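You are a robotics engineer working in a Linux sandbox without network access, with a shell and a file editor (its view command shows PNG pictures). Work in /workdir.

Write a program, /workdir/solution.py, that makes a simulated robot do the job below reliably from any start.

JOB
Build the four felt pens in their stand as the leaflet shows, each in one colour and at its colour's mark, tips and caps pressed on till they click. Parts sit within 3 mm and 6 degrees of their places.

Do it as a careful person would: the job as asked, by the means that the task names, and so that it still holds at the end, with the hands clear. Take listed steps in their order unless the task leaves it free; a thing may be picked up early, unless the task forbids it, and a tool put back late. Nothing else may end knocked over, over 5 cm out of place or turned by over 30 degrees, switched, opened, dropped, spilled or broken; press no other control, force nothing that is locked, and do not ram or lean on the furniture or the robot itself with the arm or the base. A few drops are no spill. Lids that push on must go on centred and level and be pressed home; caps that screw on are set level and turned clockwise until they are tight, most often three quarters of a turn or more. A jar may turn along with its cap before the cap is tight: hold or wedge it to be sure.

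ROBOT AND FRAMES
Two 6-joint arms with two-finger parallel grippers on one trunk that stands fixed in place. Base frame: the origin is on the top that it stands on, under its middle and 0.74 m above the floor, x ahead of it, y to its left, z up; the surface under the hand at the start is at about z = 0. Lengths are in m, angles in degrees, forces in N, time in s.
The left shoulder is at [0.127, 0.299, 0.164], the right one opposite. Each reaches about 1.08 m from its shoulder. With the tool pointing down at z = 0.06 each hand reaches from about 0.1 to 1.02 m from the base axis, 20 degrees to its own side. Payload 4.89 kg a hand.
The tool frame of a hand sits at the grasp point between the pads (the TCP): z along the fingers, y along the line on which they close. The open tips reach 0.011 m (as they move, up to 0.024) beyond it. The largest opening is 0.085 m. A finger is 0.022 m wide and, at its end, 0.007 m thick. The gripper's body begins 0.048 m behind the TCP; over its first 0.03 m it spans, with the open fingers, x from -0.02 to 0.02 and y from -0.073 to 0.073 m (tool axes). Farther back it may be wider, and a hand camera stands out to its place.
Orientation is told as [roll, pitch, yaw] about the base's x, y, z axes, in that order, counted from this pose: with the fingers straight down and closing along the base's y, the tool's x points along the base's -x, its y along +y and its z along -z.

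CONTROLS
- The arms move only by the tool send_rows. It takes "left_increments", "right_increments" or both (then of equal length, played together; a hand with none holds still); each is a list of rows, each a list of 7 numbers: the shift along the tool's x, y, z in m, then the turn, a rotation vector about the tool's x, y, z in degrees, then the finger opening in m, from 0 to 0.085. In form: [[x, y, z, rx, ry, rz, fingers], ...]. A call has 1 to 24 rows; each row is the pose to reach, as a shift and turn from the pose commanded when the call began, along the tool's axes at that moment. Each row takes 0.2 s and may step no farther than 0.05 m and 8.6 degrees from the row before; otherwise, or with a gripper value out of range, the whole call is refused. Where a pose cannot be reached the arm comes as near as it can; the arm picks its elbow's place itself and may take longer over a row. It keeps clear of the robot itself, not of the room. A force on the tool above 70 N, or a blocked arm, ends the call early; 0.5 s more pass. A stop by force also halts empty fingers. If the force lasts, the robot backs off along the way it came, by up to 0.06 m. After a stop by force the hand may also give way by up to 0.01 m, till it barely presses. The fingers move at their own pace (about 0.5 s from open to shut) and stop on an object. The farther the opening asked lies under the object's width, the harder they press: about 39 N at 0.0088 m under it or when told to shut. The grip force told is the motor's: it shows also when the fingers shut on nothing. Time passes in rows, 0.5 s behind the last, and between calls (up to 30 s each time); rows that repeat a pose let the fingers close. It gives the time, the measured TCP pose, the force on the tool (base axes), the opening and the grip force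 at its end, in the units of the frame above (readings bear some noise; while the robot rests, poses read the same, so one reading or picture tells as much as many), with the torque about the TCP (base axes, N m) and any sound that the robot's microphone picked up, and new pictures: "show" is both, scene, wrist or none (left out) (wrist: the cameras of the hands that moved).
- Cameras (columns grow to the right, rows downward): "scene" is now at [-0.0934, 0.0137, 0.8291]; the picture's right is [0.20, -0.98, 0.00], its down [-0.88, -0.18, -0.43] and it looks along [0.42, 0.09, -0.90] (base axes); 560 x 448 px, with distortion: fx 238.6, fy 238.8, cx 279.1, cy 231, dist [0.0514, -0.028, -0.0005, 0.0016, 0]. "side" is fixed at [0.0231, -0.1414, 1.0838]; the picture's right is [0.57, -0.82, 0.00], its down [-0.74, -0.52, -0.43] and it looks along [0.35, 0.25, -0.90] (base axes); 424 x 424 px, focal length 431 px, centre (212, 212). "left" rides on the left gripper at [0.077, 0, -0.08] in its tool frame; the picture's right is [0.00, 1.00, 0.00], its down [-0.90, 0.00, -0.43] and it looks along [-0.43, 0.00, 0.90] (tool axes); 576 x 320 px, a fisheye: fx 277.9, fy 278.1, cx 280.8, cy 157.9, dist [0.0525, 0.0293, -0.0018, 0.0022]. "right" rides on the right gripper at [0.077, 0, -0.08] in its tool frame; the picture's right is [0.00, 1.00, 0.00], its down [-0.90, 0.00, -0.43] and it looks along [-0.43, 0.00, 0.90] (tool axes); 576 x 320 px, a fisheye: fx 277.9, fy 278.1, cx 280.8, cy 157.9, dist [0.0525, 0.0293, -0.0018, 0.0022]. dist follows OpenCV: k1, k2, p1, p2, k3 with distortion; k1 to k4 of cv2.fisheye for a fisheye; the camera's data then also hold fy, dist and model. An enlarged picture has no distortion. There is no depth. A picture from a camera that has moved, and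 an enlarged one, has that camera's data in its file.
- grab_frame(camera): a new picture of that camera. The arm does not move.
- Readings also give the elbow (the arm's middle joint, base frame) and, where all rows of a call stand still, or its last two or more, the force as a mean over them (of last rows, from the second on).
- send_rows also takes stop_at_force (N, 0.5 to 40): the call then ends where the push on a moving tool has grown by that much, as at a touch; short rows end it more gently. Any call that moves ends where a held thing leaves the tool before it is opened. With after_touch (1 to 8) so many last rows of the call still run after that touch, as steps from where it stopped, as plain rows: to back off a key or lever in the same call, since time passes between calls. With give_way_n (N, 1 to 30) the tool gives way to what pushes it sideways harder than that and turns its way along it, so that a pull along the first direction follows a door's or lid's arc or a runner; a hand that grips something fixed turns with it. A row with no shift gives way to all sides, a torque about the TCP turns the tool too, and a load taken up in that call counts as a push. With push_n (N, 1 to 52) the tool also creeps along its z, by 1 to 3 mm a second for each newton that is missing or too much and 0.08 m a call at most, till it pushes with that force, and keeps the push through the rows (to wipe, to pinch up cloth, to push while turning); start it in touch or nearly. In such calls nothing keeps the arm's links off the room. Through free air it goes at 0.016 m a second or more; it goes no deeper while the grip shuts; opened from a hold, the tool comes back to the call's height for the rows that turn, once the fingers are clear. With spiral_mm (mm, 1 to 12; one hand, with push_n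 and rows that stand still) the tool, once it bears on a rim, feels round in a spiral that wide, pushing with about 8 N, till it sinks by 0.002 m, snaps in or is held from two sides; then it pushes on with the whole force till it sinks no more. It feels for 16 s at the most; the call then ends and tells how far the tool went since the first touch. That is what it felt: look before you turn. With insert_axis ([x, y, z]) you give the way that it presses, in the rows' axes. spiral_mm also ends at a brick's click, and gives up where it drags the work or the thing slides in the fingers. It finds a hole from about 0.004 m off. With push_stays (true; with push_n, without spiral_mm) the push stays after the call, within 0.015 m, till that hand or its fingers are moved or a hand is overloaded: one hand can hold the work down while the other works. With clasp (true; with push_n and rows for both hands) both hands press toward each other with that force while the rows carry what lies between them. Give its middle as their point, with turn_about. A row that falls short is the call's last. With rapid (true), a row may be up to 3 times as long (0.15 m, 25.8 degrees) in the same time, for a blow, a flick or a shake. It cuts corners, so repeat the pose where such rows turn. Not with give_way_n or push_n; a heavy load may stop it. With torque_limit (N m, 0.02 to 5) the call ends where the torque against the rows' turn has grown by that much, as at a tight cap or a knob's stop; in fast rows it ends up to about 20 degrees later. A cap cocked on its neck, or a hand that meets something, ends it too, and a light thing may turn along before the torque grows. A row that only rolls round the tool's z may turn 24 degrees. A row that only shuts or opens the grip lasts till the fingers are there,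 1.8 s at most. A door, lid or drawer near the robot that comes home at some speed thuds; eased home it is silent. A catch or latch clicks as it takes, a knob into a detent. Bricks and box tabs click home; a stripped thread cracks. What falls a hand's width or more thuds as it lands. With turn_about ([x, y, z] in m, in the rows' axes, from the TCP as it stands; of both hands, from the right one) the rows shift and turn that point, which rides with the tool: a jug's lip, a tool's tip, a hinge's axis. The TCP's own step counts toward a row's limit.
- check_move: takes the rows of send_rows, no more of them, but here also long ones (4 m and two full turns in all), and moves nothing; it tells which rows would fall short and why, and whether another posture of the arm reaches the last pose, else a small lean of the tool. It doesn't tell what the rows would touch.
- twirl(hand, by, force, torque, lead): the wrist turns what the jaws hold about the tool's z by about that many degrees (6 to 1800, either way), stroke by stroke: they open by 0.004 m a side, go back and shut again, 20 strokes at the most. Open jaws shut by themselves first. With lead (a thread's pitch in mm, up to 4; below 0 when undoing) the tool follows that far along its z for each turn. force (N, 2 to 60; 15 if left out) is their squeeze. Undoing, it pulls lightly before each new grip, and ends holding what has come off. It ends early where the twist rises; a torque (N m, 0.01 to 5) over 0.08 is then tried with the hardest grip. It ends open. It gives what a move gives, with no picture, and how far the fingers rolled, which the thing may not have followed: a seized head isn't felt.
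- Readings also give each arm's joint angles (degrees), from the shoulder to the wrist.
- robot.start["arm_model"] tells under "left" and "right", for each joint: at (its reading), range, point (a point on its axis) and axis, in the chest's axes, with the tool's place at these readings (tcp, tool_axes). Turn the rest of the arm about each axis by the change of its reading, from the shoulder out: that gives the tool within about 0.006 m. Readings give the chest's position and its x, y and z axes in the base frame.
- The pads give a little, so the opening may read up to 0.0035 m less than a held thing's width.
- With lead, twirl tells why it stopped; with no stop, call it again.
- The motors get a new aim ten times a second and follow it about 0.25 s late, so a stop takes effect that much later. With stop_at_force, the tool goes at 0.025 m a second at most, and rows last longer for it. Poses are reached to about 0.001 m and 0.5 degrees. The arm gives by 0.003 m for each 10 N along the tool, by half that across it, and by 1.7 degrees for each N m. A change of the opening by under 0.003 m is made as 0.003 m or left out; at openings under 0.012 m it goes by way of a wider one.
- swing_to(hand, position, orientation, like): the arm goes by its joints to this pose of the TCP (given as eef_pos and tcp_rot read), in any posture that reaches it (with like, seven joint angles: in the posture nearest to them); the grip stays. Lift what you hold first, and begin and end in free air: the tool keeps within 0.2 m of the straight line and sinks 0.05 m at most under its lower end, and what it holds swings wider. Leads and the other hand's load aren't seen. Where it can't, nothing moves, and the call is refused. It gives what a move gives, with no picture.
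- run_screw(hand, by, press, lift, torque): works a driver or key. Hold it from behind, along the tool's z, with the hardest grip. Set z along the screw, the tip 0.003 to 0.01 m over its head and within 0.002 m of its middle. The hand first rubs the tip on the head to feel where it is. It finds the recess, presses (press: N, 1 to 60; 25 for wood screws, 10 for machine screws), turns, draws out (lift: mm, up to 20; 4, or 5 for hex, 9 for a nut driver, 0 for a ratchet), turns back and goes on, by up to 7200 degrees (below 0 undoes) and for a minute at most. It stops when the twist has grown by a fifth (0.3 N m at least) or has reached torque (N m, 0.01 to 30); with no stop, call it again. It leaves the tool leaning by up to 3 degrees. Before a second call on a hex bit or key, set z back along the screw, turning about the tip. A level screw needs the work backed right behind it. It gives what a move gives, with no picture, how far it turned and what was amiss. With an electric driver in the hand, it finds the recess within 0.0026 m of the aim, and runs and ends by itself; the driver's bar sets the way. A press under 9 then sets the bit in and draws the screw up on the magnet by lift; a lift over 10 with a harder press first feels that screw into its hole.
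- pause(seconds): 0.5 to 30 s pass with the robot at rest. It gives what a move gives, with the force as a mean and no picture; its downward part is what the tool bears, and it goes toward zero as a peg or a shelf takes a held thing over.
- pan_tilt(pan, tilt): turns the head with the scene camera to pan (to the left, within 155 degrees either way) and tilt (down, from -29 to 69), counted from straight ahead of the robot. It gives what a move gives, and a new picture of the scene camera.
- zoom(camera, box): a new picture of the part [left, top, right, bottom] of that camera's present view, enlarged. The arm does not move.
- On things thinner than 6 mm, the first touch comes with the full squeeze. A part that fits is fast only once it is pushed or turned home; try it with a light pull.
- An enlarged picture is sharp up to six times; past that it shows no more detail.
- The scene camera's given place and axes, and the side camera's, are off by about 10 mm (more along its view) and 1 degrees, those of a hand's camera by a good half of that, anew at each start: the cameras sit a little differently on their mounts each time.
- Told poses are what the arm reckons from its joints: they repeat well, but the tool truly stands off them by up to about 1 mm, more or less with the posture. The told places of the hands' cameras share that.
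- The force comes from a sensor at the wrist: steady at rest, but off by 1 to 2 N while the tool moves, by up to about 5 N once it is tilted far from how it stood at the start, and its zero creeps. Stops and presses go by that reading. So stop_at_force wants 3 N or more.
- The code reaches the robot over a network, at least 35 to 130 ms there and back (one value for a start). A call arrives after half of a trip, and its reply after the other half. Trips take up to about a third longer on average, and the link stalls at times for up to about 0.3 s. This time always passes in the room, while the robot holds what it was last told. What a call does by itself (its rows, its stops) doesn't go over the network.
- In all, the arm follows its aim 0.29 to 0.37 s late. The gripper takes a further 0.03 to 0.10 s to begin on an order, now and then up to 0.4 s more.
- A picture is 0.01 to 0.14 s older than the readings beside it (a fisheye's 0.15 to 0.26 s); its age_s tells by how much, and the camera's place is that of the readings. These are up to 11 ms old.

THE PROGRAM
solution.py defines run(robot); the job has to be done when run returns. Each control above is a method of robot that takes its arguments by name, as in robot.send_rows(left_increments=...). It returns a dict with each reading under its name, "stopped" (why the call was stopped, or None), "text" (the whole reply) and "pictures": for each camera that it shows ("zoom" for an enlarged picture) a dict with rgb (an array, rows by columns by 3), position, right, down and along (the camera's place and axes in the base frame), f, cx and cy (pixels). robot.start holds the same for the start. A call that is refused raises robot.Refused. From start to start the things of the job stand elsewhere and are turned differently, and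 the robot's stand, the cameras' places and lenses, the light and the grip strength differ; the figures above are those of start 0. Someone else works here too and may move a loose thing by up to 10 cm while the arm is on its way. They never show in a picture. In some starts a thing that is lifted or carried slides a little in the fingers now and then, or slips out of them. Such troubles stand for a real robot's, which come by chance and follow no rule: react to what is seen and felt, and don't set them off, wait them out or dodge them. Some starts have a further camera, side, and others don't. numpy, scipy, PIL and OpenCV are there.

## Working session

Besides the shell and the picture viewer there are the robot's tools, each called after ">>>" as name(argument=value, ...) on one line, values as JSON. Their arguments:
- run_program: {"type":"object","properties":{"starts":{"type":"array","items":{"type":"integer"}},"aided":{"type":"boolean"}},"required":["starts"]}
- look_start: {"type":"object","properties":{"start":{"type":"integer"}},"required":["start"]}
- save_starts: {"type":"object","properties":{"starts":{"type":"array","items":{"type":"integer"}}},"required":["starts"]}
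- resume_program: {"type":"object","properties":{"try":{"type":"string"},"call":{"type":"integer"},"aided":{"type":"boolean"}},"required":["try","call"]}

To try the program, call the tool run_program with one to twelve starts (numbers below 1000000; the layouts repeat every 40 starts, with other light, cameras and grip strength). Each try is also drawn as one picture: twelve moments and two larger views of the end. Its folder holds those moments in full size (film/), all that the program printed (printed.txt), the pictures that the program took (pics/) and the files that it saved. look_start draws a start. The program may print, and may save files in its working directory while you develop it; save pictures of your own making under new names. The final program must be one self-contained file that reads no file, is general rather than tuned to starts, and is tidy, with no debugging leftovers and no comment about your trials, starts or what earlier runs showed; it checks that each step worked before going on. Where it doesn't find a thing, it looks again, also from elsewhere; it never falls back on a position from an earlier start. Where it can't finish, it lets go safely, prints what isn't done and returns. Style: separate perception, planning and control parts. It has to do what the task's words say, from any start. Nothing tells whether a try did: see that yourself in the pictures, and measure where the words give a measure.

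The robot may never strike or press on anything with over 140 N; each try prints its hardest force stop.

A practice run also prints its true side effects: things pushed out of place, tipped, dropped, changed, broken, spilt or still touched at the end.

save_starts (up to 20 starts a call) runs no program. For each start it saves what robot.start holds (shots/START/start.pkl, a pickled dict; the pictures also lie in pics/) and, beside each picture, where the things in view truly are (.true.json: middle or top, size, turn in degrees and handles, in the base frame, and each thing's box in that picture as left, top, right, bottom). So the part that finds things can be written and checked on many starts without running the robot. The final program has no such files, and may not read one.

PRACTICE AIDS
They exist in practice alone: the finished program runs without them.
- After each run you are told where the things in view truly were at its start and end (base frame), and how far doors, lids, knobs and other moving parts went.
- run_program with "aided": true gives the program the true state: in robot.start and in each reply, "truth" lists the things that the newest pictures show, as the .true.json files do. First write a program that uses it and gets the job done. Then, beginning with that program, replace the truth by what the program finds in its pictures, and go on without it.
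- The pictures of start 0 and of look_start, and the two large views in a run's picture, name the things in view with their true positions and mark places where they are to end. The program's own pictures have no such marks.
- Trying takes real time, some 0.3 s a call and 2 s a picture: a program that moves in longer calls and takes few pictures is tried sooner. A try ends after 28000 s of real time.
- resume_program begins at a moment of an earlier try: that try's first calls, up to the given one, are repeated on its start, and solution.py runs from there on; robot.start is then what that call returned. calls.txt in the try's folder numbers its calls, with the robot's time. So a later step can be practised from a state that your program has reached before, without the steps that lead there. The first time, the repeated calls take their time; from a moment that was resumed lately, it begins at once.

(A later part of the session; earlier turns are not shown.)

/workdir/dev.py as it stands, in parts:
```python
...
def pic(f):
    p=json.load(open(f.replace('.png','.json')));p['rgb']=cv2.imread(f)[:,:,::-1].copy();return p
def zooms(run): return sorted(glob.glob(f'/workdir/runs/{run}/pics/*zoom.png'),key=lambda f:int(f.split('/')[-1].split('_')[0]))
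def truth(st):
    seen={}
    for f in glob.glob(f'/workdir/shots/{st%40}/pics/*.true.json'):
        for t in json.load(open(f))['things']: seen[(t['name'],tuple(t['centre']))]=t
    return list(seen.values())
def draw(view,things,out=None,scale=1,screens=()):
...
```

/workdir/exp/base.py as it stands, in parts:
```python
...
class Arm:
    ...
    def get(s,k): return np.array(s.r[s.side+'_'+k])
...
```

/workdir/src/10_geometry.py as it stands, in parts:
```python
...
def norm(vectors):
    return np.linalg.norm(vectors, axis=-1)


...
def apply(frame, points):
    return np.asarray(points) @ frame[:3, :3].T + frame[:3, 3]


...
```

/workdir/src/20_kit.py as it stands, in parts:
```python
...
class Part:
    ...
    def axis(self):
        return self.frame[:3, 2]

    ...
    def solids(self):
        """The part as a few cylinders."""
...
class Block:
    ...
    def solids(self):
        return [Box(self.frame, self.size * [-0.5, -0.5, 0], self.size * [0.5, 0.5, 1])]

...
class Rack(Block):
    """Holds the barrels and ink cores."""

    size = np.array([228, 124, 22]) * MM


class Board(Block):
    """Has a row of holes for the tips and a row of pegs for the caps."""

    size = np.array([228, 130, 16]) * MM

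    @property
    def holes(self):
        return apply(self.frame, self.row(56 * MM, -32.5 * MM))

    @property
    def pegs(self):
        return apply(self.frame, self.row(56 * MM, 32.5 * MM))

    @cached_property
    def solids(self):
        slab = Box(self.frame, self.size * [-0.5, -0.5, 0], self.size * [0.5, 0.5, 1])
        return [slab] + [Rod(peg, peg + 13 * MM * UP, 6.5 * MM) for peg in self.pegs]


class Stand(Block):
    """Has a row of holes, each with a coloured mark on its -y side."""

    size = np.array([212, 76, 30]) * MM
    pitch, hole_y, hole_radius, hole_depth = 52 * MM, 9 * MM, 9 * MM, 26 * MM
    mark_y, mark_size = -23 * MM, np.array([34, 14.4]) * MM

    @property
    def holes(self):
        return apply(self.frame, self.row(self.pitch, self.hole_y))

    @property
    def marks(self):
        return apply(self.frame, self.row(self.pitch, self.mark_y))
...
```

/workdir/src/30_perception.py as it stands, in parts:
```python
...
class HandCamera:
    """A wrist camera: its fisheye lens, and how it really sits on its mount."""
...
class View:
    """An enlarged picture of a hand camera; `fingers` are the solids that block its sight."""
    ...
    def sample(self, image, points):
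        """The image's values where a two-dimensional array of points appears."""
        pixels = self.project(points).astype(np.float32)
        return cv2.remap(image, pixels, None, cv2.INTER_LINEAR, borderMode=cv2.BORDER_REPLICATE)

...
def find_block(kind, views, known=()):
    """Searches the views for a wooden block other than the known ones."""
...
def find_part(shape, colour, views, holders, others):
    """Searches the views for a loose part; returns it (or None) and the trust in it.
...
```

```bash
cd /workdir && cat dev.py mont.py exp/base.py exp/t1.py exp/e7.py
```

```text
import glob,json,pickle,sys,time,types
import numpy as np,cv2
S=types.ModuleType('S');sys.modules['S']=S
for f in sorted(glob.glob('/workdir/src/*.py')): exec(compile(open(f).read(),f,'exec'),S.__dict__)
globals().update({k:v for k,v in S.__dict__.items() if not k.startswith('__')})
np.set_printoptions(precision=1,suppress=True,linewidth=170)
def pic(f):
    p=json.load(open(f.replace('.png','.json')));p['rgb']=cv2.imread(f)[:,:,::-1].copy();return p
def zooms(run): return sorted(glob.glob(f'/workdir/runs/{run}/pics/*zoom.png'),key=lambda f:int(f.split('/')[-1].split('_')[0]))
def truth(st):
    seen={}
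    for f in glob.glob(f'/workdir/shots/{st%40}/pics/*.true.json'):
        for t in json.load(open(f))['things']: seen[(t['name'],tuple(t['centre']))]=t
    return list(seen.values())
def draw(view,things,out=None,scale=1,screens=()):
    im=cv2.resize(np.clip(view.raw[...,::-1],0,255).astype(np.uint8),None,fx=scale,fy=scale,interpolation=cv2.INTER_CUBIC)
    for t in things:
        if t is None: continue
        p,_=t.outline(local(t.frame,view.eye));p=apply(t.frame,p);p=p[view.sees(p,screens)]
        for u in (view.project(p)+.5)*scale-.5: cv2.circle(im,(int(round(u[0])),int(round(u[1]))),0,(255,0,255),-1)
    if out: cv2.imwrite(out,im)
    return im
import sys
from PIL import Image
def mont(files,out,cols=3,scale=1):
    ims=[Image.open(f).convert('RGB') for f in files]
    ims=[i.resize((int(i.width*scale),int(i.height*scale)),Image.LANCZOS) for i in ims]
    w=max(i.width for i in ims);h=max(i.height for i in ims)
    rows=(len(ims)+cols-1)//cols
    W=Image.new('RGB',(w*min(cols,len(ims)),h*rows))
    for k,i in enumerate(ims): W.paste(i,(w*(k%cols),h*(k//cols)))
    W.save(out)
if __name__=='__main__':
    mont(sys.argv[4:],sys.argv[1],int(sys.argv[2]),float(sys.argv[3]))
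MODEL0={'left': {'at': [-28.92, 0.11, 0.0, 93.92, 94.02, 90.03, -28.91], 'range': [[-170.0, 170.0], [-95.0, 112.0], [0.0, 0.0], [2.0, 164.0], [-66.0, 273.0], [-170.0, 170.0], [-175.0, 175.0]], 'point': [[0.06, 0.42, 0.0], [0.1267, 0.2992, 0.0], [0.1267, 0.2992, 0.0], [0.0641, 0.4143, 0.425], [0.4064, 0.6034, 0.3975], [0.4678, 0.4922, 0.3975], [0.5553, 0.5406, 0.2975]], 'axis': [[0.0, 0.0, -1.0], [-0.4836, 0.8753, 0.0], [0.0, 0.0, 0.0], [-0.4836, 0.8753, 0.0], [0.4836, -0.8753, 0.0], [0.8753, 0.4836, -0.0001], [0.0003, -0.0005, 1.0]], 'slides': [False, False, False, False, False, False, False], 'tcp': [0.5552, 0.5407, 0.1555], 'tool_axes': [[-1.0, -0.0001, 0.0003], [-0.0001, 1.0, 0.0005], [-0.0003, 0.0005, -1.0]]}, 'right': {'at': [30.25, 8.88, 0.0, 80.51, 89.38, 90.0, 30.23], 'range': [[-170.0, 170.0], [-95.0, 112.0], [0.0, 0.0], [2.0, 164.0], [-66.0, 273.0], [-170.0, 170.0], [-175.0, 175.0]], 'point': [[0.06, -0.42, 0.0], [-0.0095, -0.3008, 0.0], [-0.0095, -0.3008, 0.0], [0.1131, -0.3809, 0.4199], [0.4518, -0.1835, 0.4242], [0.3878, -0.0738, 0.4242], [0.4742, -0.0234, 0.3242]], 'axis': [[0.0, 0.0, 1.0], [-0.5037, 0.8639, 0.0], [0.0, 0.0, 0.0], [-0.5037, 0.8639, 0.0], [0.5037, -0.8639, 0.0], [-0.8639, -0.5037, 0.0], [0.0001, -0.0001, -1.0]], 'slides': [False, False, False, False, False, False, False], 'tcp': [0.4742, -0.0234, 0.1821], 'tool_axes': [[-1.0, -0.0002, -0.0001], [-0.0002, 1.0, -0.0001], [0.0001, -0.0001, -1.0]]}}
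import numpy as np, cv2, time
from scipy.spatial.transform import Rotation
DOWN = np.diag([-1.0, 1.0, -1.0]); UP=np.array([0,0,1.0])
def unit(v):
    v=np.asarray(v,float); return v/np.linalg.norm(v,axis=-1,keepdims=True)
def turn(v): return Rotation.from_rotvec(v).as_matrix()
def pose(R,p):
    T=np.eye(4);T[:3,:3]=R;T[:3,3]=p;return T
def inv(T): return np.linalg.inv(T)
def att(yaw,lean=0):
    """yaw about z; lean>0 tips the hand's body toward the camera side (camera underneath)"""
    return turn([0,0,np.radians(yaw)])@turn([0,-np.radians(lean),0])@DOWN
class Chain:
    def __init__(s,model,chest):
        s.at=np.array(model['at']);s.range=np.array(model['range'])
        s.pt=np.array(model['point'])+chest;s.ax=np.array(model['axis'])
        s.tool=pose(np.array(model['tool_axes']).T,np.array(model['tcp'])+chest)
    def fk(s,q):
        R=np.eye(3);p=np.zeros(3);P=[];A=[]
        for pt,ax,d in zip(s.pt,s.ax,np.radians(q-s.at)):
            P.append(R@pt+p);A.append(R@ax)
            r=cv2.Rodrigues(ax*d)[0];p=p+R@(pt-r@pt);R=R@r
        return pose(R,p)@s.tool,np.array(P),np.array(A)
    def ik(s,T):
        best=None
        for roll in (0,120,-120):
            q=s.at.copy();q[6]=roll
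            for i in range(60):
                F,P,A=s.fk(q)
                e=np.r_[T[:3,3]-F[:3,3],0.3*Rotation.from_matrix(T[:3,:3]@F[:3,:3].T).as_rotvec()]
                if np.linalg.norm(e)<1e-4:
                    q[6]=(q[6]+180)%360-180
                    return q
                J=np.vstack([np.cross(A,F[:3,3]-P).T,0.3*A.T])
                d=J.T@np.linalg.solve(J@J.T+1e-4*np.eye(6),e)
                q+=np.degrees(d*min(1,0.3/np.abs(d).max()))
class Arm:
    def __init__(s,robot,side):
        s.robot=robot;s.side=side;s.r=robot.start;s.grip=0.085
        s.chain=Chain(robot.start.get('arm_model',MODEL0)[side],np.array([0,0,0.1639]));s.cmd=s.T
    def get(s,k): return np.array(s.r[s.side+'_'+k])
    @property
    def T(s): return pose(Rotation.from_euler('xyz',s.get('tcp_rot'),degrees=True).as_matrix()@DOWN,s.get('eef_pos'))
    def send(s,Ts,grip=None,**kw):
        if grip is not None: s.grip=grip
        B=inv(s.cmd);rows=[]
        for T in Ts:
            D=B@T;rows.append([*map(float,D[:3,3]),*map(float,Rotation.from_matrix(D[:3,:3]).as_rotvec(degrees=True)),s.grip])
        s.r=s.robot.send_rows(**{s.side+'_increments':rows},**kw)
        if s.r['stopped'] and "row's line" in s.r['stopped']:
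            d=unit(Ts[-1][:3,3]-s.cmd[:3,3]);s.cmd=pose(Ts[-1][:3,:3],s.cmd[:3,3]+d*(d@(s.T[:3,3]-s.cmd[:3,3])))
        elif s.r['stopped'] or 'out of reach' in s.r['text'] or 'push_n' in kw: s.cmd=s.T;print('STOP',s.r['stopped'])
        else: s.cmd=Ts[-1]
        return s.r
    def line(s,G,step=0.03,grip=None,hold=0,**kw):
        T=s.cmd;rv=Rotation.from_matrix(G[:3,:3]@T[:3,:3].T).as_rotvec()
        n=int(max(np.linalg.norm(G[:3,3]-T[:3,3])/step,np.degrees(np.linalg.norm(rv))/7))+1
        n=min(n,24-hold)
        return s.send([pose(turn(rv*k/n)@T[:3,:3],T[:3,3]+(G[:3,3]-T[:3,3])*k/n) for k in range(1,n+1)]+[G]*hold,grip,**kw)
    def go(s,G,grip=None,fine=True):
        q1=s.chain.ik(G)
        for it in range(6):
            T=s.cmd;q0=s.get('joint angles')
            Rs=[s.chain.fk(q0+(q1-q0)*k/10)[0][:3,:3] for k in range(11)]
            ang=max(np.degrees(Rotation.from_matrix(a@b.T).magnitude()) for a,b in zip(Rs,Rs[1:]))*10
            n=int(max(np.linalg.norm(G[:3,3]-T[:3,3])/0.04,ang/6.5))+1
            Ts=[pose(s.chain.fk(q0+(q1-q0)*k/n)[0][:3,:3],T[:3,3]+(G[:3,3]-T[:3,3])*k/n) for k in range(1,n)]+[G]
            s.send(Ts[:20],grip)
            if n<=20 or s.r['stopped']: break
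        if fine: s.send([G,G])
    def fingers(s,w,n=2): return s.send([s.cmd]*n,w)
    def log(s,tag=''):
        extra=[l[:25] if "row's line" in l else l for l in s.r['text'].split('\n') if not l.startswith(('left','right','chest','head','t:'))]
        print(tag,s.r['t'],s.get('eef_pos'),((s.T-s.cmd)[:3,3]*1e3).round(1),s.get('tcp_rot'),'F',s.get('force'),'w',s.get('grip_width'),s.get('grasp_force'),extra)
MOUNT=pose(np.array([[0,1,0],[-0.9026,0,-0.4305],[-0.4305,0,0.9026]]).T,[0.0765,0,-0.08])
def view_pose(target,dist,yaw,lean,off=0):
    R=att(yaw,lean);d=R@MOUNT[:3,:3]@np.array([0,np.sin(np.radians(off)),np.cos(np.radians(off))])
    return pose(R,np.array(target)-d*dist-R@MOUNT[:3,3])
def proj(p,X,C=None):
    if C is None: C=pose(np.array([p['right'],p['down'],p['along']]).T,p['position'])
    c=(np.atleast_2d(X)-C[:3,3])@C[:3,:3]
    r=np.hypot(c[:,0],c[:,1])+1e-12;th=np.arctan2(r,c[:,2]);k=p['dist']
    d=th*(1+k[0]*th**2+k[1]*th**4+k[2]*th**6+k[3]*th**8)
    return np.c_[p['cx']+p['f']*d*c[:,0]/r,p['cy']+p['fy']*d*c[:,1]/r]
def zoom(arm,X,k):
    p=dict(f=277.9,fy=278.1,cx=280.8,cy=157.9,dist=[0.0525,0.0293,-0.0018,0.0022])
    u,v=proj(p,X,arm.T@MOUNT)[0];w,h=288/k,160/k
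    u=np.clip(u,w,576-w);v=np.clip(v,h,320-h)
    return arm.robot.zoom(camera=arm.side,box=[int(u-w),int(v-h),int(u+w),int(v+h)])
import sys;sys.path.insert(0,'/workdir')
from dev import *
from mont import mont
for st in map(int,sys.argv[1:]):
    run=f'009_start{st}';Z=[pic(f) for f in zooms(run)];T=truth(st);t0=time.time()
    out=f'{st}:'
    for side,sv,cv_ in (('left',(2,3),range(4,8)),('right',(9,10),range(11,15))):
        cam=HandCamera(pic(f'runs/{run}/pics/000_{side}.png'))
        cam.set_balance([View(Z[i],cam) for i in sv])
        stand=calibrate(cam,[View(Z[i],cam) for i in cv_])
        if stand is None: print(st,side,'NO CAL',[find_block(Stand,[View(Z[i],cam)]) is not None for i in cv_]);continue
        pickle.dump((cam.correction,cam.balance,stand.frame),open(f'/tmp/cal_{st}_{side}.pkl','wb'))
        ts=[t for t in T if 'stand' in t['name']][0]
        views=[View(Z[i],cam) for i in sv]
        blk=find_block(Rack if side=='left' else Board,views,[stand])
        print(st,side,cam.correction[:3,3]*1e3,'stand',(stand.middle-ts['centre']-.015*UP)*1e3,list(map(int,read_marks(stand,[View(Z[cv_[0]],cam)]).values())),'blk',blk and blk.frame[:3,3]*1e3,blk and round(fit_outline(blk,views,[1]*6)[1],2),round(fit_outline(stand,[View(Z[cv_[0]],cam)],[1]*6)[1],2),round(time.time()-t0))
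def run(robot):
    L,R=Arm(robot,'left'),Arm(robot,'right')
    S=[t for t in robot.start['truth'] if t['name']=='pen stand'][0]['centre'][:2]+[0.03]
    park={L:[0.38,0.38,0.33],R:[0.38,-0.36,0.33]}
    for A in (L,R):
        if A.cmd[2,3]<0.32: A.line(pose(att(0),[*A.cmd[:2,3],0.33]))
        A.line(pose(att(0),park[A]),0.045)
    robot.pan_tilt(pan=0,tilt=64)
    for box in ([130,140,320,300],[250,140,440,300]):
        robot.zoom(camera='scene',box=box)
    def shot(A,G,box=[155,60,407,120]):
        A.go(G,fine=False);robot.pause(seconds=0.5);robot.zoom(camera=A.side,box=box)
    for A,ys in ((L,(0.38,0.22)),(R,(-0.3,-0.15))):
        for y in ys: shot(A,view_pose([0.31,y,0],0.38,0,-11.5,-14))
        for yaw,lean,d in ((0,-40,0.30),(0,15,0.28),(70,-10,0.3),(-70,-10,0.3)):
            shot(A,view_pose(S,d,yaw,lean,-10),[155,80,407,140])
        A.go(pose(att(0),park[A]),fine=False,grip=0.02);robot.zoom(camera=A.side,box=[230,200,330,260]);A.log()
```

```bash
cd /workdir && ls /tmp/cal_* | wc -l && cat > exp/t2.py <<'EOF'
import sys;sys.path.insert(0,'/workdir')
from dev import *
def load(st,side):
    run=f'009_start{st}';Z=zooms(run)
    cam=HandCamera(pic(f'runs/{run}/pics/000_{side}.png'))
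    cam.correction,cam.balance,sf=pickle.load(open(f'/workdir/exp/cal/cal_{st}_{side}.pkl','rb'))
    sv,cv_=((2,3),range(4,8)) if side=='left' else ((9,10),range(11,15))
    return cam,Stand(sf),[View(pic(Z[i]),cam) for i in sv],[View(pic(Z[i]),cam) for i in cv_]
def rect(view,frame,z,hx,hy,cell=0.00025):
    x,y=np.meshgrid(np.arange(-hx,hx,cell),-np.arange(-hy,hy,cell))
    return np.clip(view.sample(view.raw,apply(frame,np.stack([x,y,0*x+z],-1))),0,255)[...,::-1].astype(np.uint8).copy()
if __name__=='__main__':
    ims=[]
    for st,side,K in ((1,'left',Rack),(1,'right',Board)):
        cam,stand,V,C=load(st,side)
        b=find_block(K,V,[stand]);print(b.frame[:3,3]*1e3)
        f=b.frame.copy();f[2,3]=0
        ims.append(rect(V[1] if side=='left' else V[0],f,K.size[2],0.15,0.08))
    cam,stand,V,C=load(1,'left');print(stand.frame[:3,3]*1e3)
    ims.append(rect(C[0],stand.frame,0.03,0.15,0.05))
    cv2.imwrite('/tmp/a.png',np.vstack(ims))
    for t in truth(1): print(t['name'],t['centre'],t.get('size'),t.get('turn'))
EOF
mkdir -p exp/cal && cp /tmp/cal_* exp/cal/ && python exp/t2.py
```

```text
24
[306.8 267.9  15.1]
[ 314.3 -253.6   -0.6]
[294.6 -15.8  -0.5]
pen stand [0.296, -0.016, 0.015] [0.212, 0.076, 0.03] None
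felt pen barrel [0.333, 0.233, 0.048] [0.017, 0.017, 0.088] None
ink core [0.282, 0.302, 0.039] [0.009, 0.009, 0.069] None
felt pen barrel [0.356, 0.343, 0.048] [0.017, 0.017, 0.088] None
ink core [0.258, 0.192, 0.039] [0.009, 0.009, 0.069] None
felt pen barrel [0.321, 0.179, 0.048] [0.017, 0.017, 0.088] None
ink core [0.294, 0.356, 0.039] [0.009, 0.009, 0.069] None
felt pen barrel [0.344, 0.288, 0.048] [0.017, 0.017, 0.088] None
ink core [0.27, 0.247, 0.039] [0.009, 0.009, 0.069] None
felt pen tip [0.208, -0.327, 0.007] [0.014, 0.014, 0.039] None
felt pen cap [0.345, -0.207, 0.025] [0.021, 0.019, 0.05] None
felt pen tip [0.283, -0.283, 0.027] [0.014, 0.014, 0.039] None
felt pen cap [0.335, -0.15, 0.025] [0.021, 0.019, 0.05] None
felt pen tip [0.187, -0.231, 0.007] [0.014, 0.014, 0.039] None
felt pen cap [0.368, -0.26, 0.025] [0.021, 0.019, 0.05] None
felt pen tip [0.283, -0.171, 0.027] [0.014, 0.014, 0.039] None
```

View /tmp/a.png

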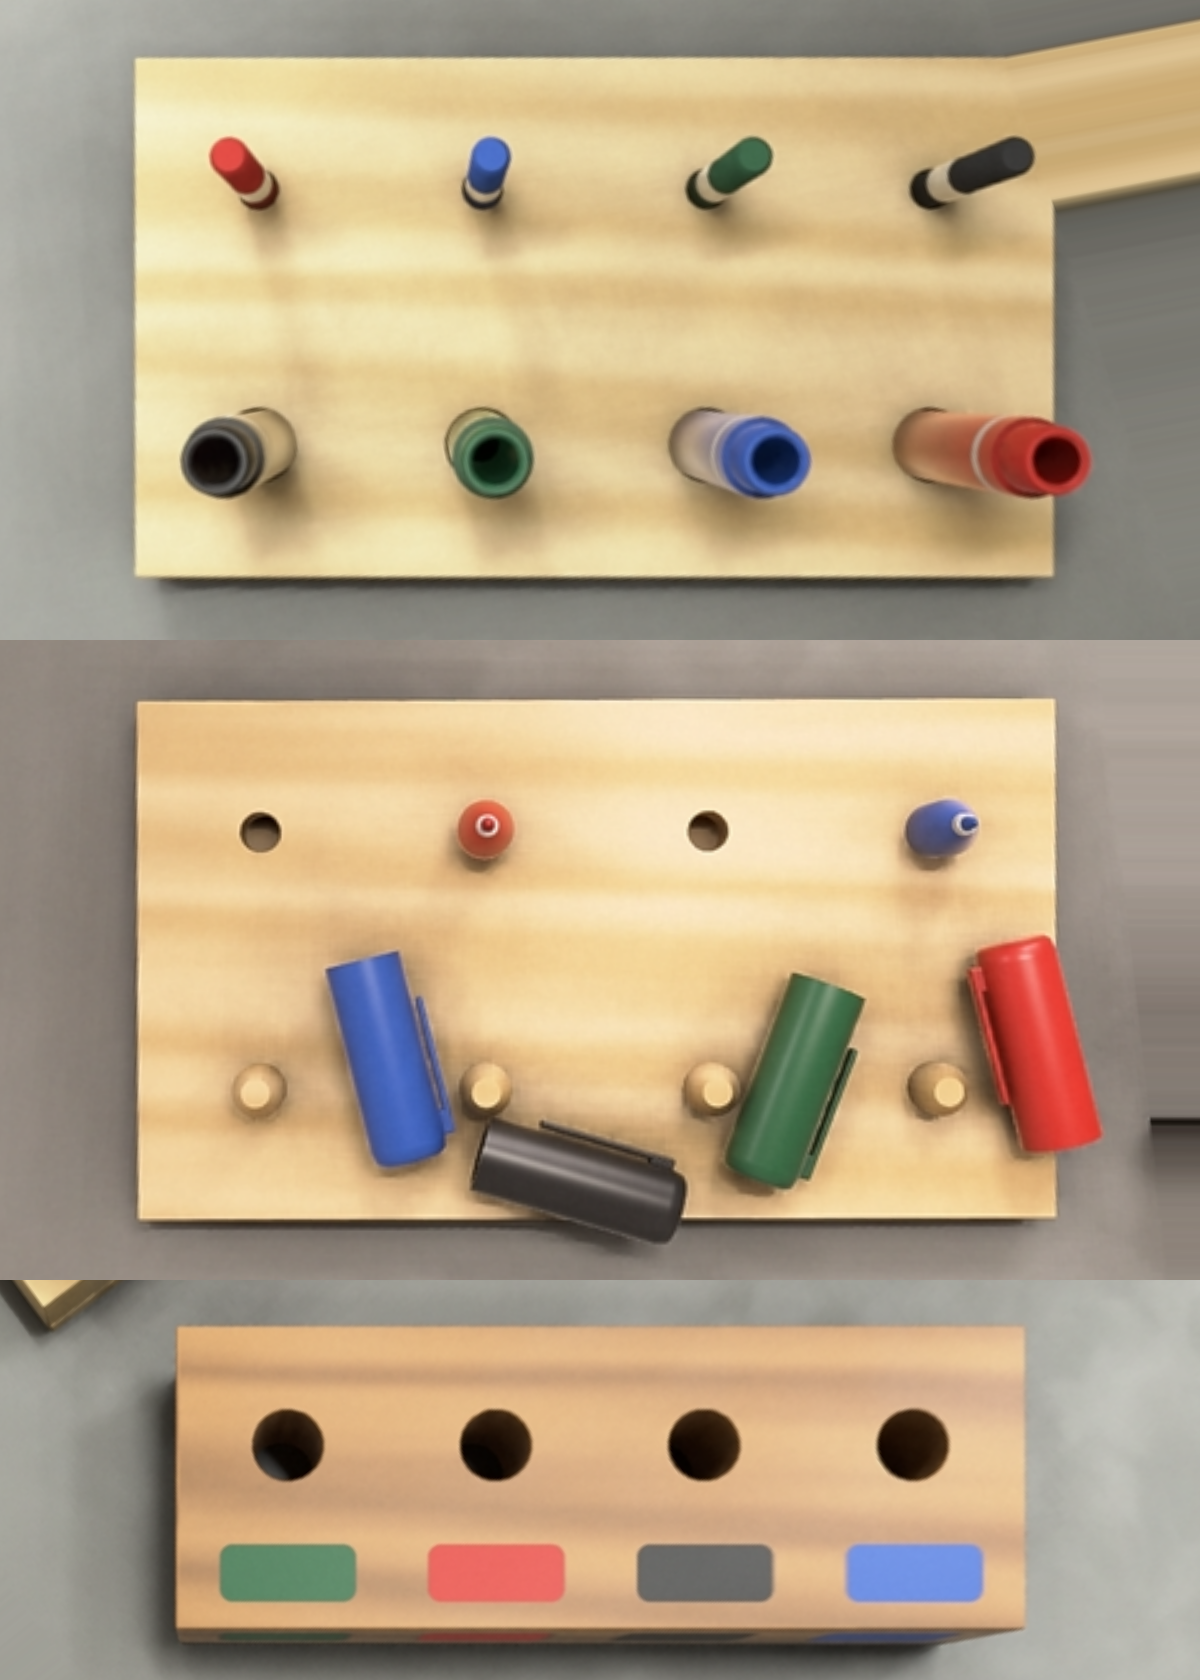

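```bash
cd /workdir && python - <<'EOF'
import re
p='src/20_kit.py';s=open(p).read()
s=s.replace('[228, 124, 22]','[230, 130, 22]').replace('[228, 130, 16]','[230, 130, 16]').replace('32.5 * MM','32 * MM')
s=s.replace('peg + 13 * MM * UP, 6.5 * MM','peg + 10.5 * MM * UP, 6.6 * MM').replace('52 * MM, 9 * MM, 9 * MM','52 * MM, 8 * MM, 9 * MM').replace('-23 * MM, np.array([34, 14.4])','-24 * MM, np.array([34, 14.2])')
open(p,'w').write(s)
p='exp/t1.py';s=open(p).read().replace("/tmp/cal_","/workdir/exp/cal/cal_");open(p,'w').write(s)
EOF
(python exp/t1.py 1 2 4 5 6 7 > /tmp/o1 &  python exp/t1.py 10 11 12 14 15 17 > /tmp/o2; wait); cat /tmp/o1 /tmp/o2
```

```text
1 left [ 2.9  2.2 15.3] stand [-2.  -0.6 -0.5] [1, 0, 3, 2] blk [305.9 266.9  -0.4] 0.7 1.0 5
1 right [ 3.5  1.  -8.2] stand [-1.   0.4 -0.2] [1, 0, 3, 2] blk [ 314.2 -254.5   -0.7] 0.9 1.0 9
2 left [-4.1  1.  -4.5] stand [-0.5 -0.4  0. ] [1, 0, 3, 2] blk [308.3 388.3  -0.3] 0.79 1.0 5
2 right [-0.   1.6 15.4] stand [ 0.1 -0.2 -0.3] [1, 0, 3, 2] blk [ 314.5 -155.1   -0.6] 0.94 0.99 9
4 left [-0.1  5.6 -8.9] stand [ 0.7  0.1 -0.2] [1, 0, 3, 2] blk [253.8 334.2  -0.7] 0.99 0.99 6
4 right [ 1.1 -4.1 -2. ] stand [ 0.5  0.1 -0. ] [1, 0, 3, 2] blk [ 265.7 -204.9   -0.2] 0.97 0.99 13
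5 left [ 0.5  2.8 -8.3] stand [-0.9 -0.2 -0.4] [1, 0, 3, 2] blk [305.9 319.3  -0.7] 0.66 0.99 7
5 right [ 4.3  4.1 -4.9] stand [ 0.6  0.4 -0.2] [1, 0, 3, 2] blk [ 314.8 -204.4   -0.4] 0.69 0.96 13
6 left [ 0.5 -0.5 14.6] stand [-0.9 -0.6 -0.3] [1, 0, 3, 2] blk [312.5 383.1  -0.4] 0.88 0.98 7
6 right [ 2.6  3.9 -3. ] stand [-0.5 -0.6 -0.3] [1, 0, 3, 2] blk [ 313.9 -155.5   -0.1] 0.87 1.0 14
7 left [-5.3  3.2 -8.7] stand [-0.2  0.3  0.1] [1, 0, 3, 2] blk [301.  289.4  -2.2] 0.62 0.98 7
7 right [2.  2.3 1.3] stand [-0.  -0.1  0.3] [1, 0, 3, 2] blk [ 315.3 -255.3   -0.4] 0.99 0.95 14
10 left [ 5.4  3.5 13.1] stand [-0.2 -0.7  0.4] [1, 0, 3, 2] blk [298.  268.   -0.5] 0.7 0.93 5
10 right [-0.9 -4.7  6.8] stand [-1.2 -0.  -0.5] [1, 0, 3, 2] blk [ 315.  -255.9   -1.4] 0.82 0.95 9
11 left [ 0.8 -1.9  8.6] stand [-0.7 -1.5 -0.5] [1, 0, 3, 2] blk [312.6 269.5  -0.3] 0.72 0.95 5
11 right [ 1.1 -1.8  0.2] stand [-0.4 -0.9 -0.3] [1, 0, 3, 2] blk [ 314.5 -255.    -0.2] 0.69 0.94 9
12 left [-2.   2.5 -7.6] stand [-0.4 -1.1 -0.4] [1, 0, 3, 2] blk [251.4 324.4   0.2] 0.7 0.96 6
12 right [-6.1 -0.1 -1. ] stand [-0.3 -0.7 -0. ] [1, 0, 3, 2] blk [ 264.8 -205.9    0.2] 0.98 0.96 13
14 left [ 4.5  2.  -6.7] stand [-0.6  0.5 -0.3] [1, 0, 3, 2] blk [300.1 345.4  -0.5] 0.99 1.0 7
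14 right [ 1.4 -1.1 -6.8] stand [-0.3  0.2  0.1] [1, 0, 3, 2] blk [ 315.7 -205.1   -0.1] 0.63 1.0 13
15 left [ 3.7 -2.8  6.3] stand [ 1.2  0.2 -0.6] [1, 0, 3, 2] blk [301.4 241.4  -1. ] 0.8 0.99 7
15 right [-1.1 -0.9  2.6] stand [ 0.9 -0.5  0.3] [1, 0, 3, 2] blk [ 315.4 -305.3    0.1] 0.76 0.99 14
17 left [ 3.3  1.2 12.8] stand [ 0.2  1.7 -0.3] [1, 0, 3, 2] blk None None 0.99 7
17 right [3.5 1.2 4.3] stand [-0.   1.   0.3] [1, 0, 3, 2] blk [ 314.7 -254.     0.2] 0.67 0.96 13
```

```bash
cd /workdir && cat > exp/t3.py <<'EOF'
import sys;sys.path.insert(0,'/workdir');sys.path.insert(0,'/workdir/exp')
from t2 import *
NAMES={BARREL:'felt pen barrel',CORE:'ink core',TIP:'felt pen tip',CAP:'felt pen cap'}
for st in map(int,sys.argv[1:]):
    T=truth(st);ims=[]
    for side,K,shapes in (('left',Rack,(BARREL,CORE)),('right',Board,(CAP,TIP))):
        cam,stand,V,C=load(st,side)
        b=find_block(K,V,[stand]);parts=[]
        H=b.solids[:1] if b else []
        for sh in shapes:
            out=f'{st} {sh.name:8s}';t0=time.time()
            for c in COLOURS:
                others=[Box(stand.frame,[-.108,-.04,0],[.108,.04,.031])]+[s for p in parts for s in p.solids]
                p,tr=find_part(sh,c,V,H,others)
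                if p is None: out+=f' | {c} NONE';continue
                parts.append(p)
                e=min((p.middle-t['centre'] for t in T if t['name']==NAMES[sh]),key=norm)*1e3
                out+=f' | {tr:.2f} '+(' '.join(f'{v:4.1f}' for v in e) if norm(e)<12 else '      far     ')+f' {np.degrees(np.arcsin(p.axis[2])):3.0f}'
            print(out,f'{time.time()-t0:.1f}s')
        ims+=[draw(v,parts+[b],screens=H) for v in V]
    cv2.imwrite(f'/tmp/f{st}.png',np.vstack([np.hstack(ims[:2]),np.hstack(ims[2:])]))
EOF
(python exp/t3.py 1 2 4 5 6 7 > /tmp/o1 &  python exp/t3.py 10 11 12 14 15 17 > /tmp/o2; wait); cat /tmp/o1 /tmp/o2
```

```text
1 barrel   | 0.58 -0.9  0.1 -0.3  89 | 0.62  1.1  2.1  0.5  88 | 0.53 -0.2  0.9 -0.4  90 | 0.75 -0.8 -1.3  0.2  90 0.7s
1 ink core | 0.87 -0.9 -1.3 -0.8  89 | 0.74 -1.1 -3.1 -0.4  90 | 0.71 -0.0 -1.4 -2.0  89 | 0.79 -1.8 -1.7  2.0  90 0.5s
1 cap      | 0.86 -0.8  1.7 -0.2  -0 | 0.79 -1.1  0.5  0.3  -1 | 0.85       far       -0 | 0.55  7.0 -2.8  4.1   3 0.8s
1 tip      | 0.61 -0.6  0.3 -6.5  90 | 0.69       far        5 | 0.62 -0.9  0.4 -1.2  90 | 0.58  2.1 -2.7 -1.3   4 0.7s
2 barrel   | 0.62  2.9  6.4 -4.0 -88 | 0.60  0.3 -0.7  0.9  89 | 0.85 -0.1 -0.5  0.1  90 | 0.62 -0.2 -1.5  0.8  90 0.6s
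2 ink core | 0.77 -0.1  0.9 -1.5  89 | 0.90  0.0 -0.8 -0.3  90 | 0.79  0.4  0.3 -1.8  89 | 0.71  1.4 -4.3 -0.8  90 0.5s
2 cap      | 0.85 -2.0 -3.1  9.0   1 | 0.66 -0.5 -4.5 -2.4  29 | 0.78       far       -0 | 0.72 -1.0  0.7 -0.1  88 0.7s
2 tip      | 0.80 -0.2 -0.7  0.4  -8 | 0.86  0.0 -0.1 -0.2   1 | 0.90 -0.3 -0.1 -0.2  -2 | 0.50       far       90 0.9s
4 barrel   | 0.91 -0.9  1.5 -0.1  88 | 0.29       far       88 | 0.69 -0.1  0.1 -0.2  90 | 0.79  0.6 -0.2 -0.7  90 0.8s
4 ink core | 0.80  0.4  0.2 -0.6  90 | green NONE | 0.78  0.1  0.1 -0.8  90 | 0.81  0.1  0.6 -0.7  90 1.0s
4 cap      | 0.70       far      -25 | 0.72  2.8 -1.0  9.1  -2 | 0.75       far       30 | 0.63       far       32 0.9s
4 tip      | 0.72  0.5  0.1 -5.3  90 | 0.60  0.5 -0.1 -1.4  90 | 0.88  0.7 -0.1 -0.7   0 | 0.85  0.6  0.2 -1.7  90 0.9s
5 barrel   | 0.92  0.8  2.1 -4.2 -86 | 0.39  3.5  5.2 -3.9 -88 | 0.63  0.4 -0.8 -5.7 -89 | 0.74 -1.4 -0.8  1.7  89 0.7s
5 ink core | 0.77 -1.7  1.0 -0.3  89 | 0.80  0.4  0.9 -2.5  89 | 0.78 -1.2  2.2 -0.1  89 | 0.87 -0.0  0.3 -0.7  90 0.5s
5 cap      | 0.74  1.1 -1.6  1.3  -5 | 0.63  6.3 -0.4  1.0  -0 | 0.75       far       -2 | 0.44       far       88 0.9s
5 tip      | 0.78  1.2  1.7  2.5 -10 | 0.70 -0.5  2.1 -0.8  -7 | blue NONE | 0.50       far       34 0.9s
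6 barrel   | 0.55  0.3  8.6  0.2  89 | 0.75 -1.4  0.1 -0.1  90 | 0.87 -1.0 -0.4  0.8  90 | 0.54  1.8 -3.0 -1.3  89 0.8s
6 ink core | 0.80 -0.3 -1.2 -1.6  90 | 0.91 -0.4 -0.9 -0.2  89 | 0.86 -1.5 -1.0  0.3  90 | 0.80 -2.7  3.1 -0.2  90 0.8s
6 cap      | 0.62 -2.5  0.3 10.9   4 | 0.75 -1.3 -0.0  9.2  -1 | 0.66       far       -1 | 0.77 -1.3 -0.2 -1.0  89 0.7s
6 tip      | 0.90 -0.5 -1.4 -0.3  -0 | 0.77 -1.1 -1.0 -0.6  -1 | blue NONE | 0.60       far      -90 0.8s
7 barrel   | 0.80 -2.1 -0.6 -5.1 -89 | 0.48  0.2  1.2  0.8  90 | 0.55 -0.2  0.6 -0.2  88 | 0.87  0.8  0.6 -0.2  89 0.7s
7 ink core | 0.82  0.4 -0.3  0.0  89 | 0.75 -0.0 -0.7 -0.2  90 | 0.76  0.4 -1.2 -1.3  89 | 0.84 -0.9 -0.1  0.1  88 0.6s
7 cap      | 0.67       far       89 | 0.61       far       28 | 0.67       far       -5 | 0.47       far       22 0.9s
7 tip      | 0.92  0.2 -0.0 -0.2  -0 | 0.86 -0.4 -0.8 -0.9  -3 | 0.92 -0.1 -0.6 -0.6  -0 | 0.43       far      -90 1.0s
10 barrel   | 0.53 -1.6  0.3  0.8  90 | 0.47  5.8  1.9  0.4  89 | 0.41  3.7  8.1 -4.7 -89 | 0.74 -0.7 -0.4  0.7  90 0.7s
10 ink core | 0.86 -0.9  0.9 -0.8  89 | 0.60 -0.1  5.7 -0.4  89 | 0.62 -4.2  3.2 -1.0  90 | 0.66  3.0  5.4  0.5  89 0.6s
10 cap      | 0.64 -3.0 -1.3 10.7  29 | 0.78 -0.8 -1.5 -0.1  -5 | 0.81       far        5 | 0.43       far       89 0.9s
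10 tip      | 0.74  2.1 -0.1 10.6 -22 | 0.64  6.1 -3.1 -1.4   0 | 0.74 -0.6  0.7 -1.0  -1 | 0.55       far       90 1.0s
11 barrel   | 0.66  0.5 -1.7  1.2  90 | 0.63  3.2  0.2  0.5  89 | 0.36  1.2  2.9  0.1  89 | 0.67 -1.0 -1.1 -0.1  90 0.6s
11 ink core | 0.86 -1.6 -0.9 -0.8  89 | 0.71 -0.9  3.0 -0.4  90 | 0.81 -2.6  0.6  1.7  89 | 0.75  0.3  0.4 -3.3  89 0.5s
11 cap      | 0.76  0.0  0.6  0.7 -30 | 0.67  0.3 -0.1  3.5   7 | 0.93       far       -2 | 0.45       far        5 0.8s
11 tip      | 0.75 -1.4  0.5 -0.3  90 | 0.59       far       -0 | 0.81 -1.5  1.1 -0.7  -1 | 0.43       far       90 0.8s
12 barrel   | 0.92 -0.2 -2.2  0.4  88 | 0.24       far      -89 | 0.59 -0.5 -0.8 -0.2  89 | 0.75 -1.0 -0.8 -5.6 -90 0.7s
12 ink core | 0.75 -1.4 -0.2  0.8  90 | 0.25       far      -90 | 0.75       far       89 | 0.83 -3.6  1.1 -0.3  90 0.9s
12 cap      | 0.62 -6.2 10.2 -0.3  89 | 0.45       far       88 | 0.80 -0.8 -0.7  1.0  90 | 0.41  0.8 -5.1  0.2  89 0.7s
12 tip      | 0.70  7.1 -4.0  0.5   2 | 0.43       far       89 | blue NONE | 0.84 -0.2 -1.0 -0.5  89 0.7s
14 barrel   | 0.87 -0.9  1.2  0.2  90 | 0.57 -0.3  0.3 -0.5  90 | 0.73 -3.1  1.2 -4.2 -88 | 0.79 -1.1  0.7 -0.5  90 0.7s
14 ink core | 0.84 -1.1  1.2 -0.3  90 | 0.80 -0.2  0.4 -1.4  90 | 0.83 -1.1  0.8 -1.5  90 | 0.87 -0.9  1.4 -0.8  89 0.6s
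14 cap      | 0.79 -0.3 -0.5  0.1  34 | 0.60  1.3  1.3 11.1  -6 | 0.74       far        2 | 0.43       far       90 0.9s
14 tip      | 0.74  0.7 -0.2 -0.4  -1 | 0.72  0.1 -0.3 -1.1   0 | 0.83  0.3 -0.1 -2.1  -2 | 0.57       far       35 0.9s
15 barrel   | 0.60  2.0 -0.8  0.1  89 | 0.27       far       89 | 0.65  1.2 -0.3 -0.5  89 | 0.69  1.4  0.4  0.4  90 0.6s
15 ink core | 0.85  1.2  0.6 -0.6  89 | 0.54       far      -88 | 0.83  1.1  1.0 -0.3  90 | 0.78  2.1  1.4 -3.0 -89 0.7s
15 cap      | 0.83  0.5 -1.5  1.1   1 | 0.44  4.6  3.2 -0.6  89 | 0.78       far       -5 | 0.71  0.2 -0.6  7.3  22 0.8s
15 tip      | 0.89  0.3  0.1 -0.9  -1 | 0.84 -0.5 -0.3 -1.0  -1 | blue NONE | black NONE 0.7s
17 barrel   | 0.55  1.1  0.8 -1.0  90 | 0.56  5.9  1.1 -4.4  89 | 0.53  0.8  3.8  0.7  89 | 0.77  1.9 -0.4 -0.7  88 0.7s
17 ink core | 0.84  0.3 -0.4 -1.4  88 | 0.64  0.9 -0.3 -2.7  89 | 0.79 -3.4  0.4 -0.2  90 | 0.75 -0.3 -0.3  2.4  90 0.7s
17 cap      | 0.79       far       -4 | 0.68       far       -2 | 0.70       far       -9 | 0.75  0.7  1.8  1.9  90 0.9s
17 tip      | 0.84  0.9 -0.1  2.0   1 | 0.66       far      -29 | 0.72 -1.1  0.1  1.4   0 | 0.64  1.3  0.3  1.4   2 1.0s
```

View /tmp/f4.png

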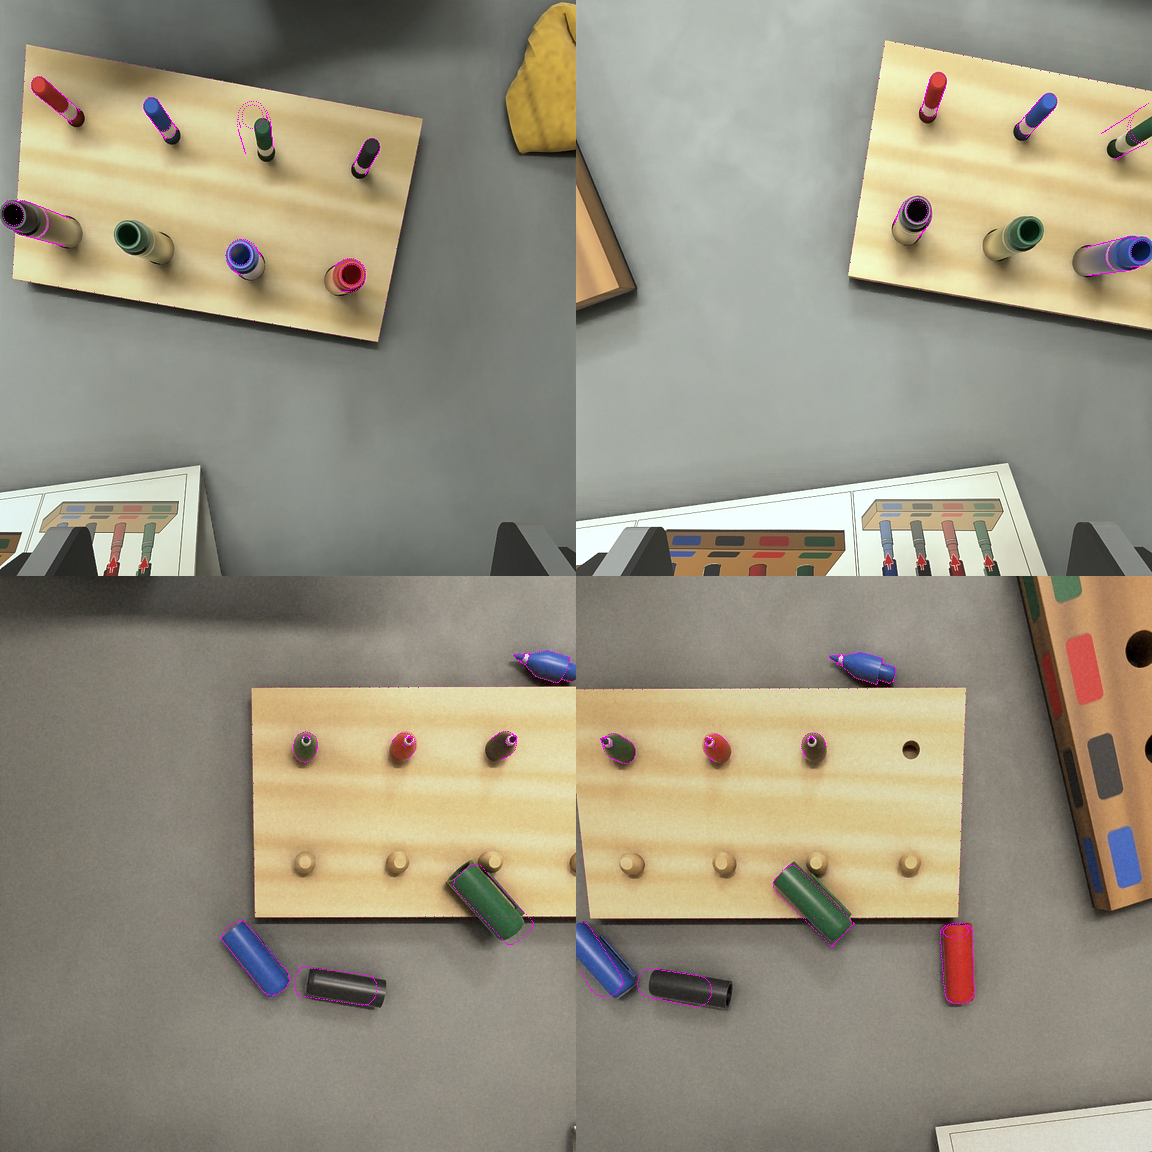

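View /tmp/f7.png

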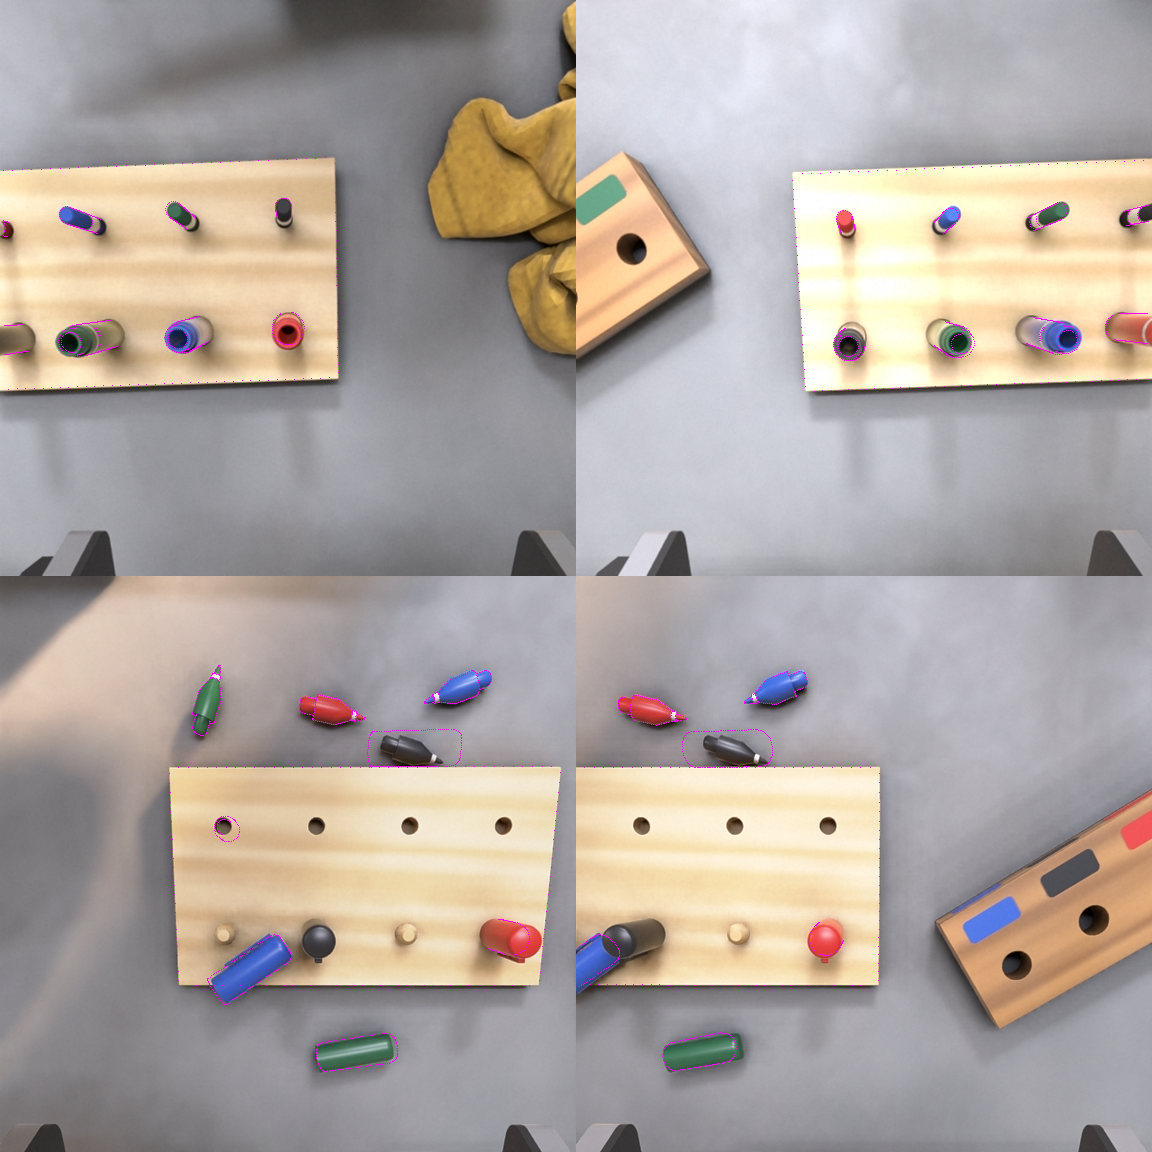

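```bash
cd /workdir && cat > exp/t4.py <<'EOF'
import sys;sys.path.insert(0,'/workdir');sys.path.insert(0,'/workdir/exp')
from t2 import *
rows=[]
for a in sys.argv[1:]:
    st,side,k=a.split(',');cam,stand,V,C=load(int(st),'left' if side=='l' else 'right');v=V[int(k)];L=v.likeness
    m=np.stack([L['blue'],L['green'],L['red']],-1)*255+L['black'][...,None]*255+L['wood'][...,None]*np.array([0,50,60])
    rows.append(np.vstack([v.raw[60:500,:,::-1],np.clip(m,0,255)[60:500]]).astype(np.uint8))
cv2.imwrite('/tmp/a.png',np.hstack(rows))
EOF
python exp/t4.py 5,r,0 12,r,1 17,l,1
```

```text
(no output)
```

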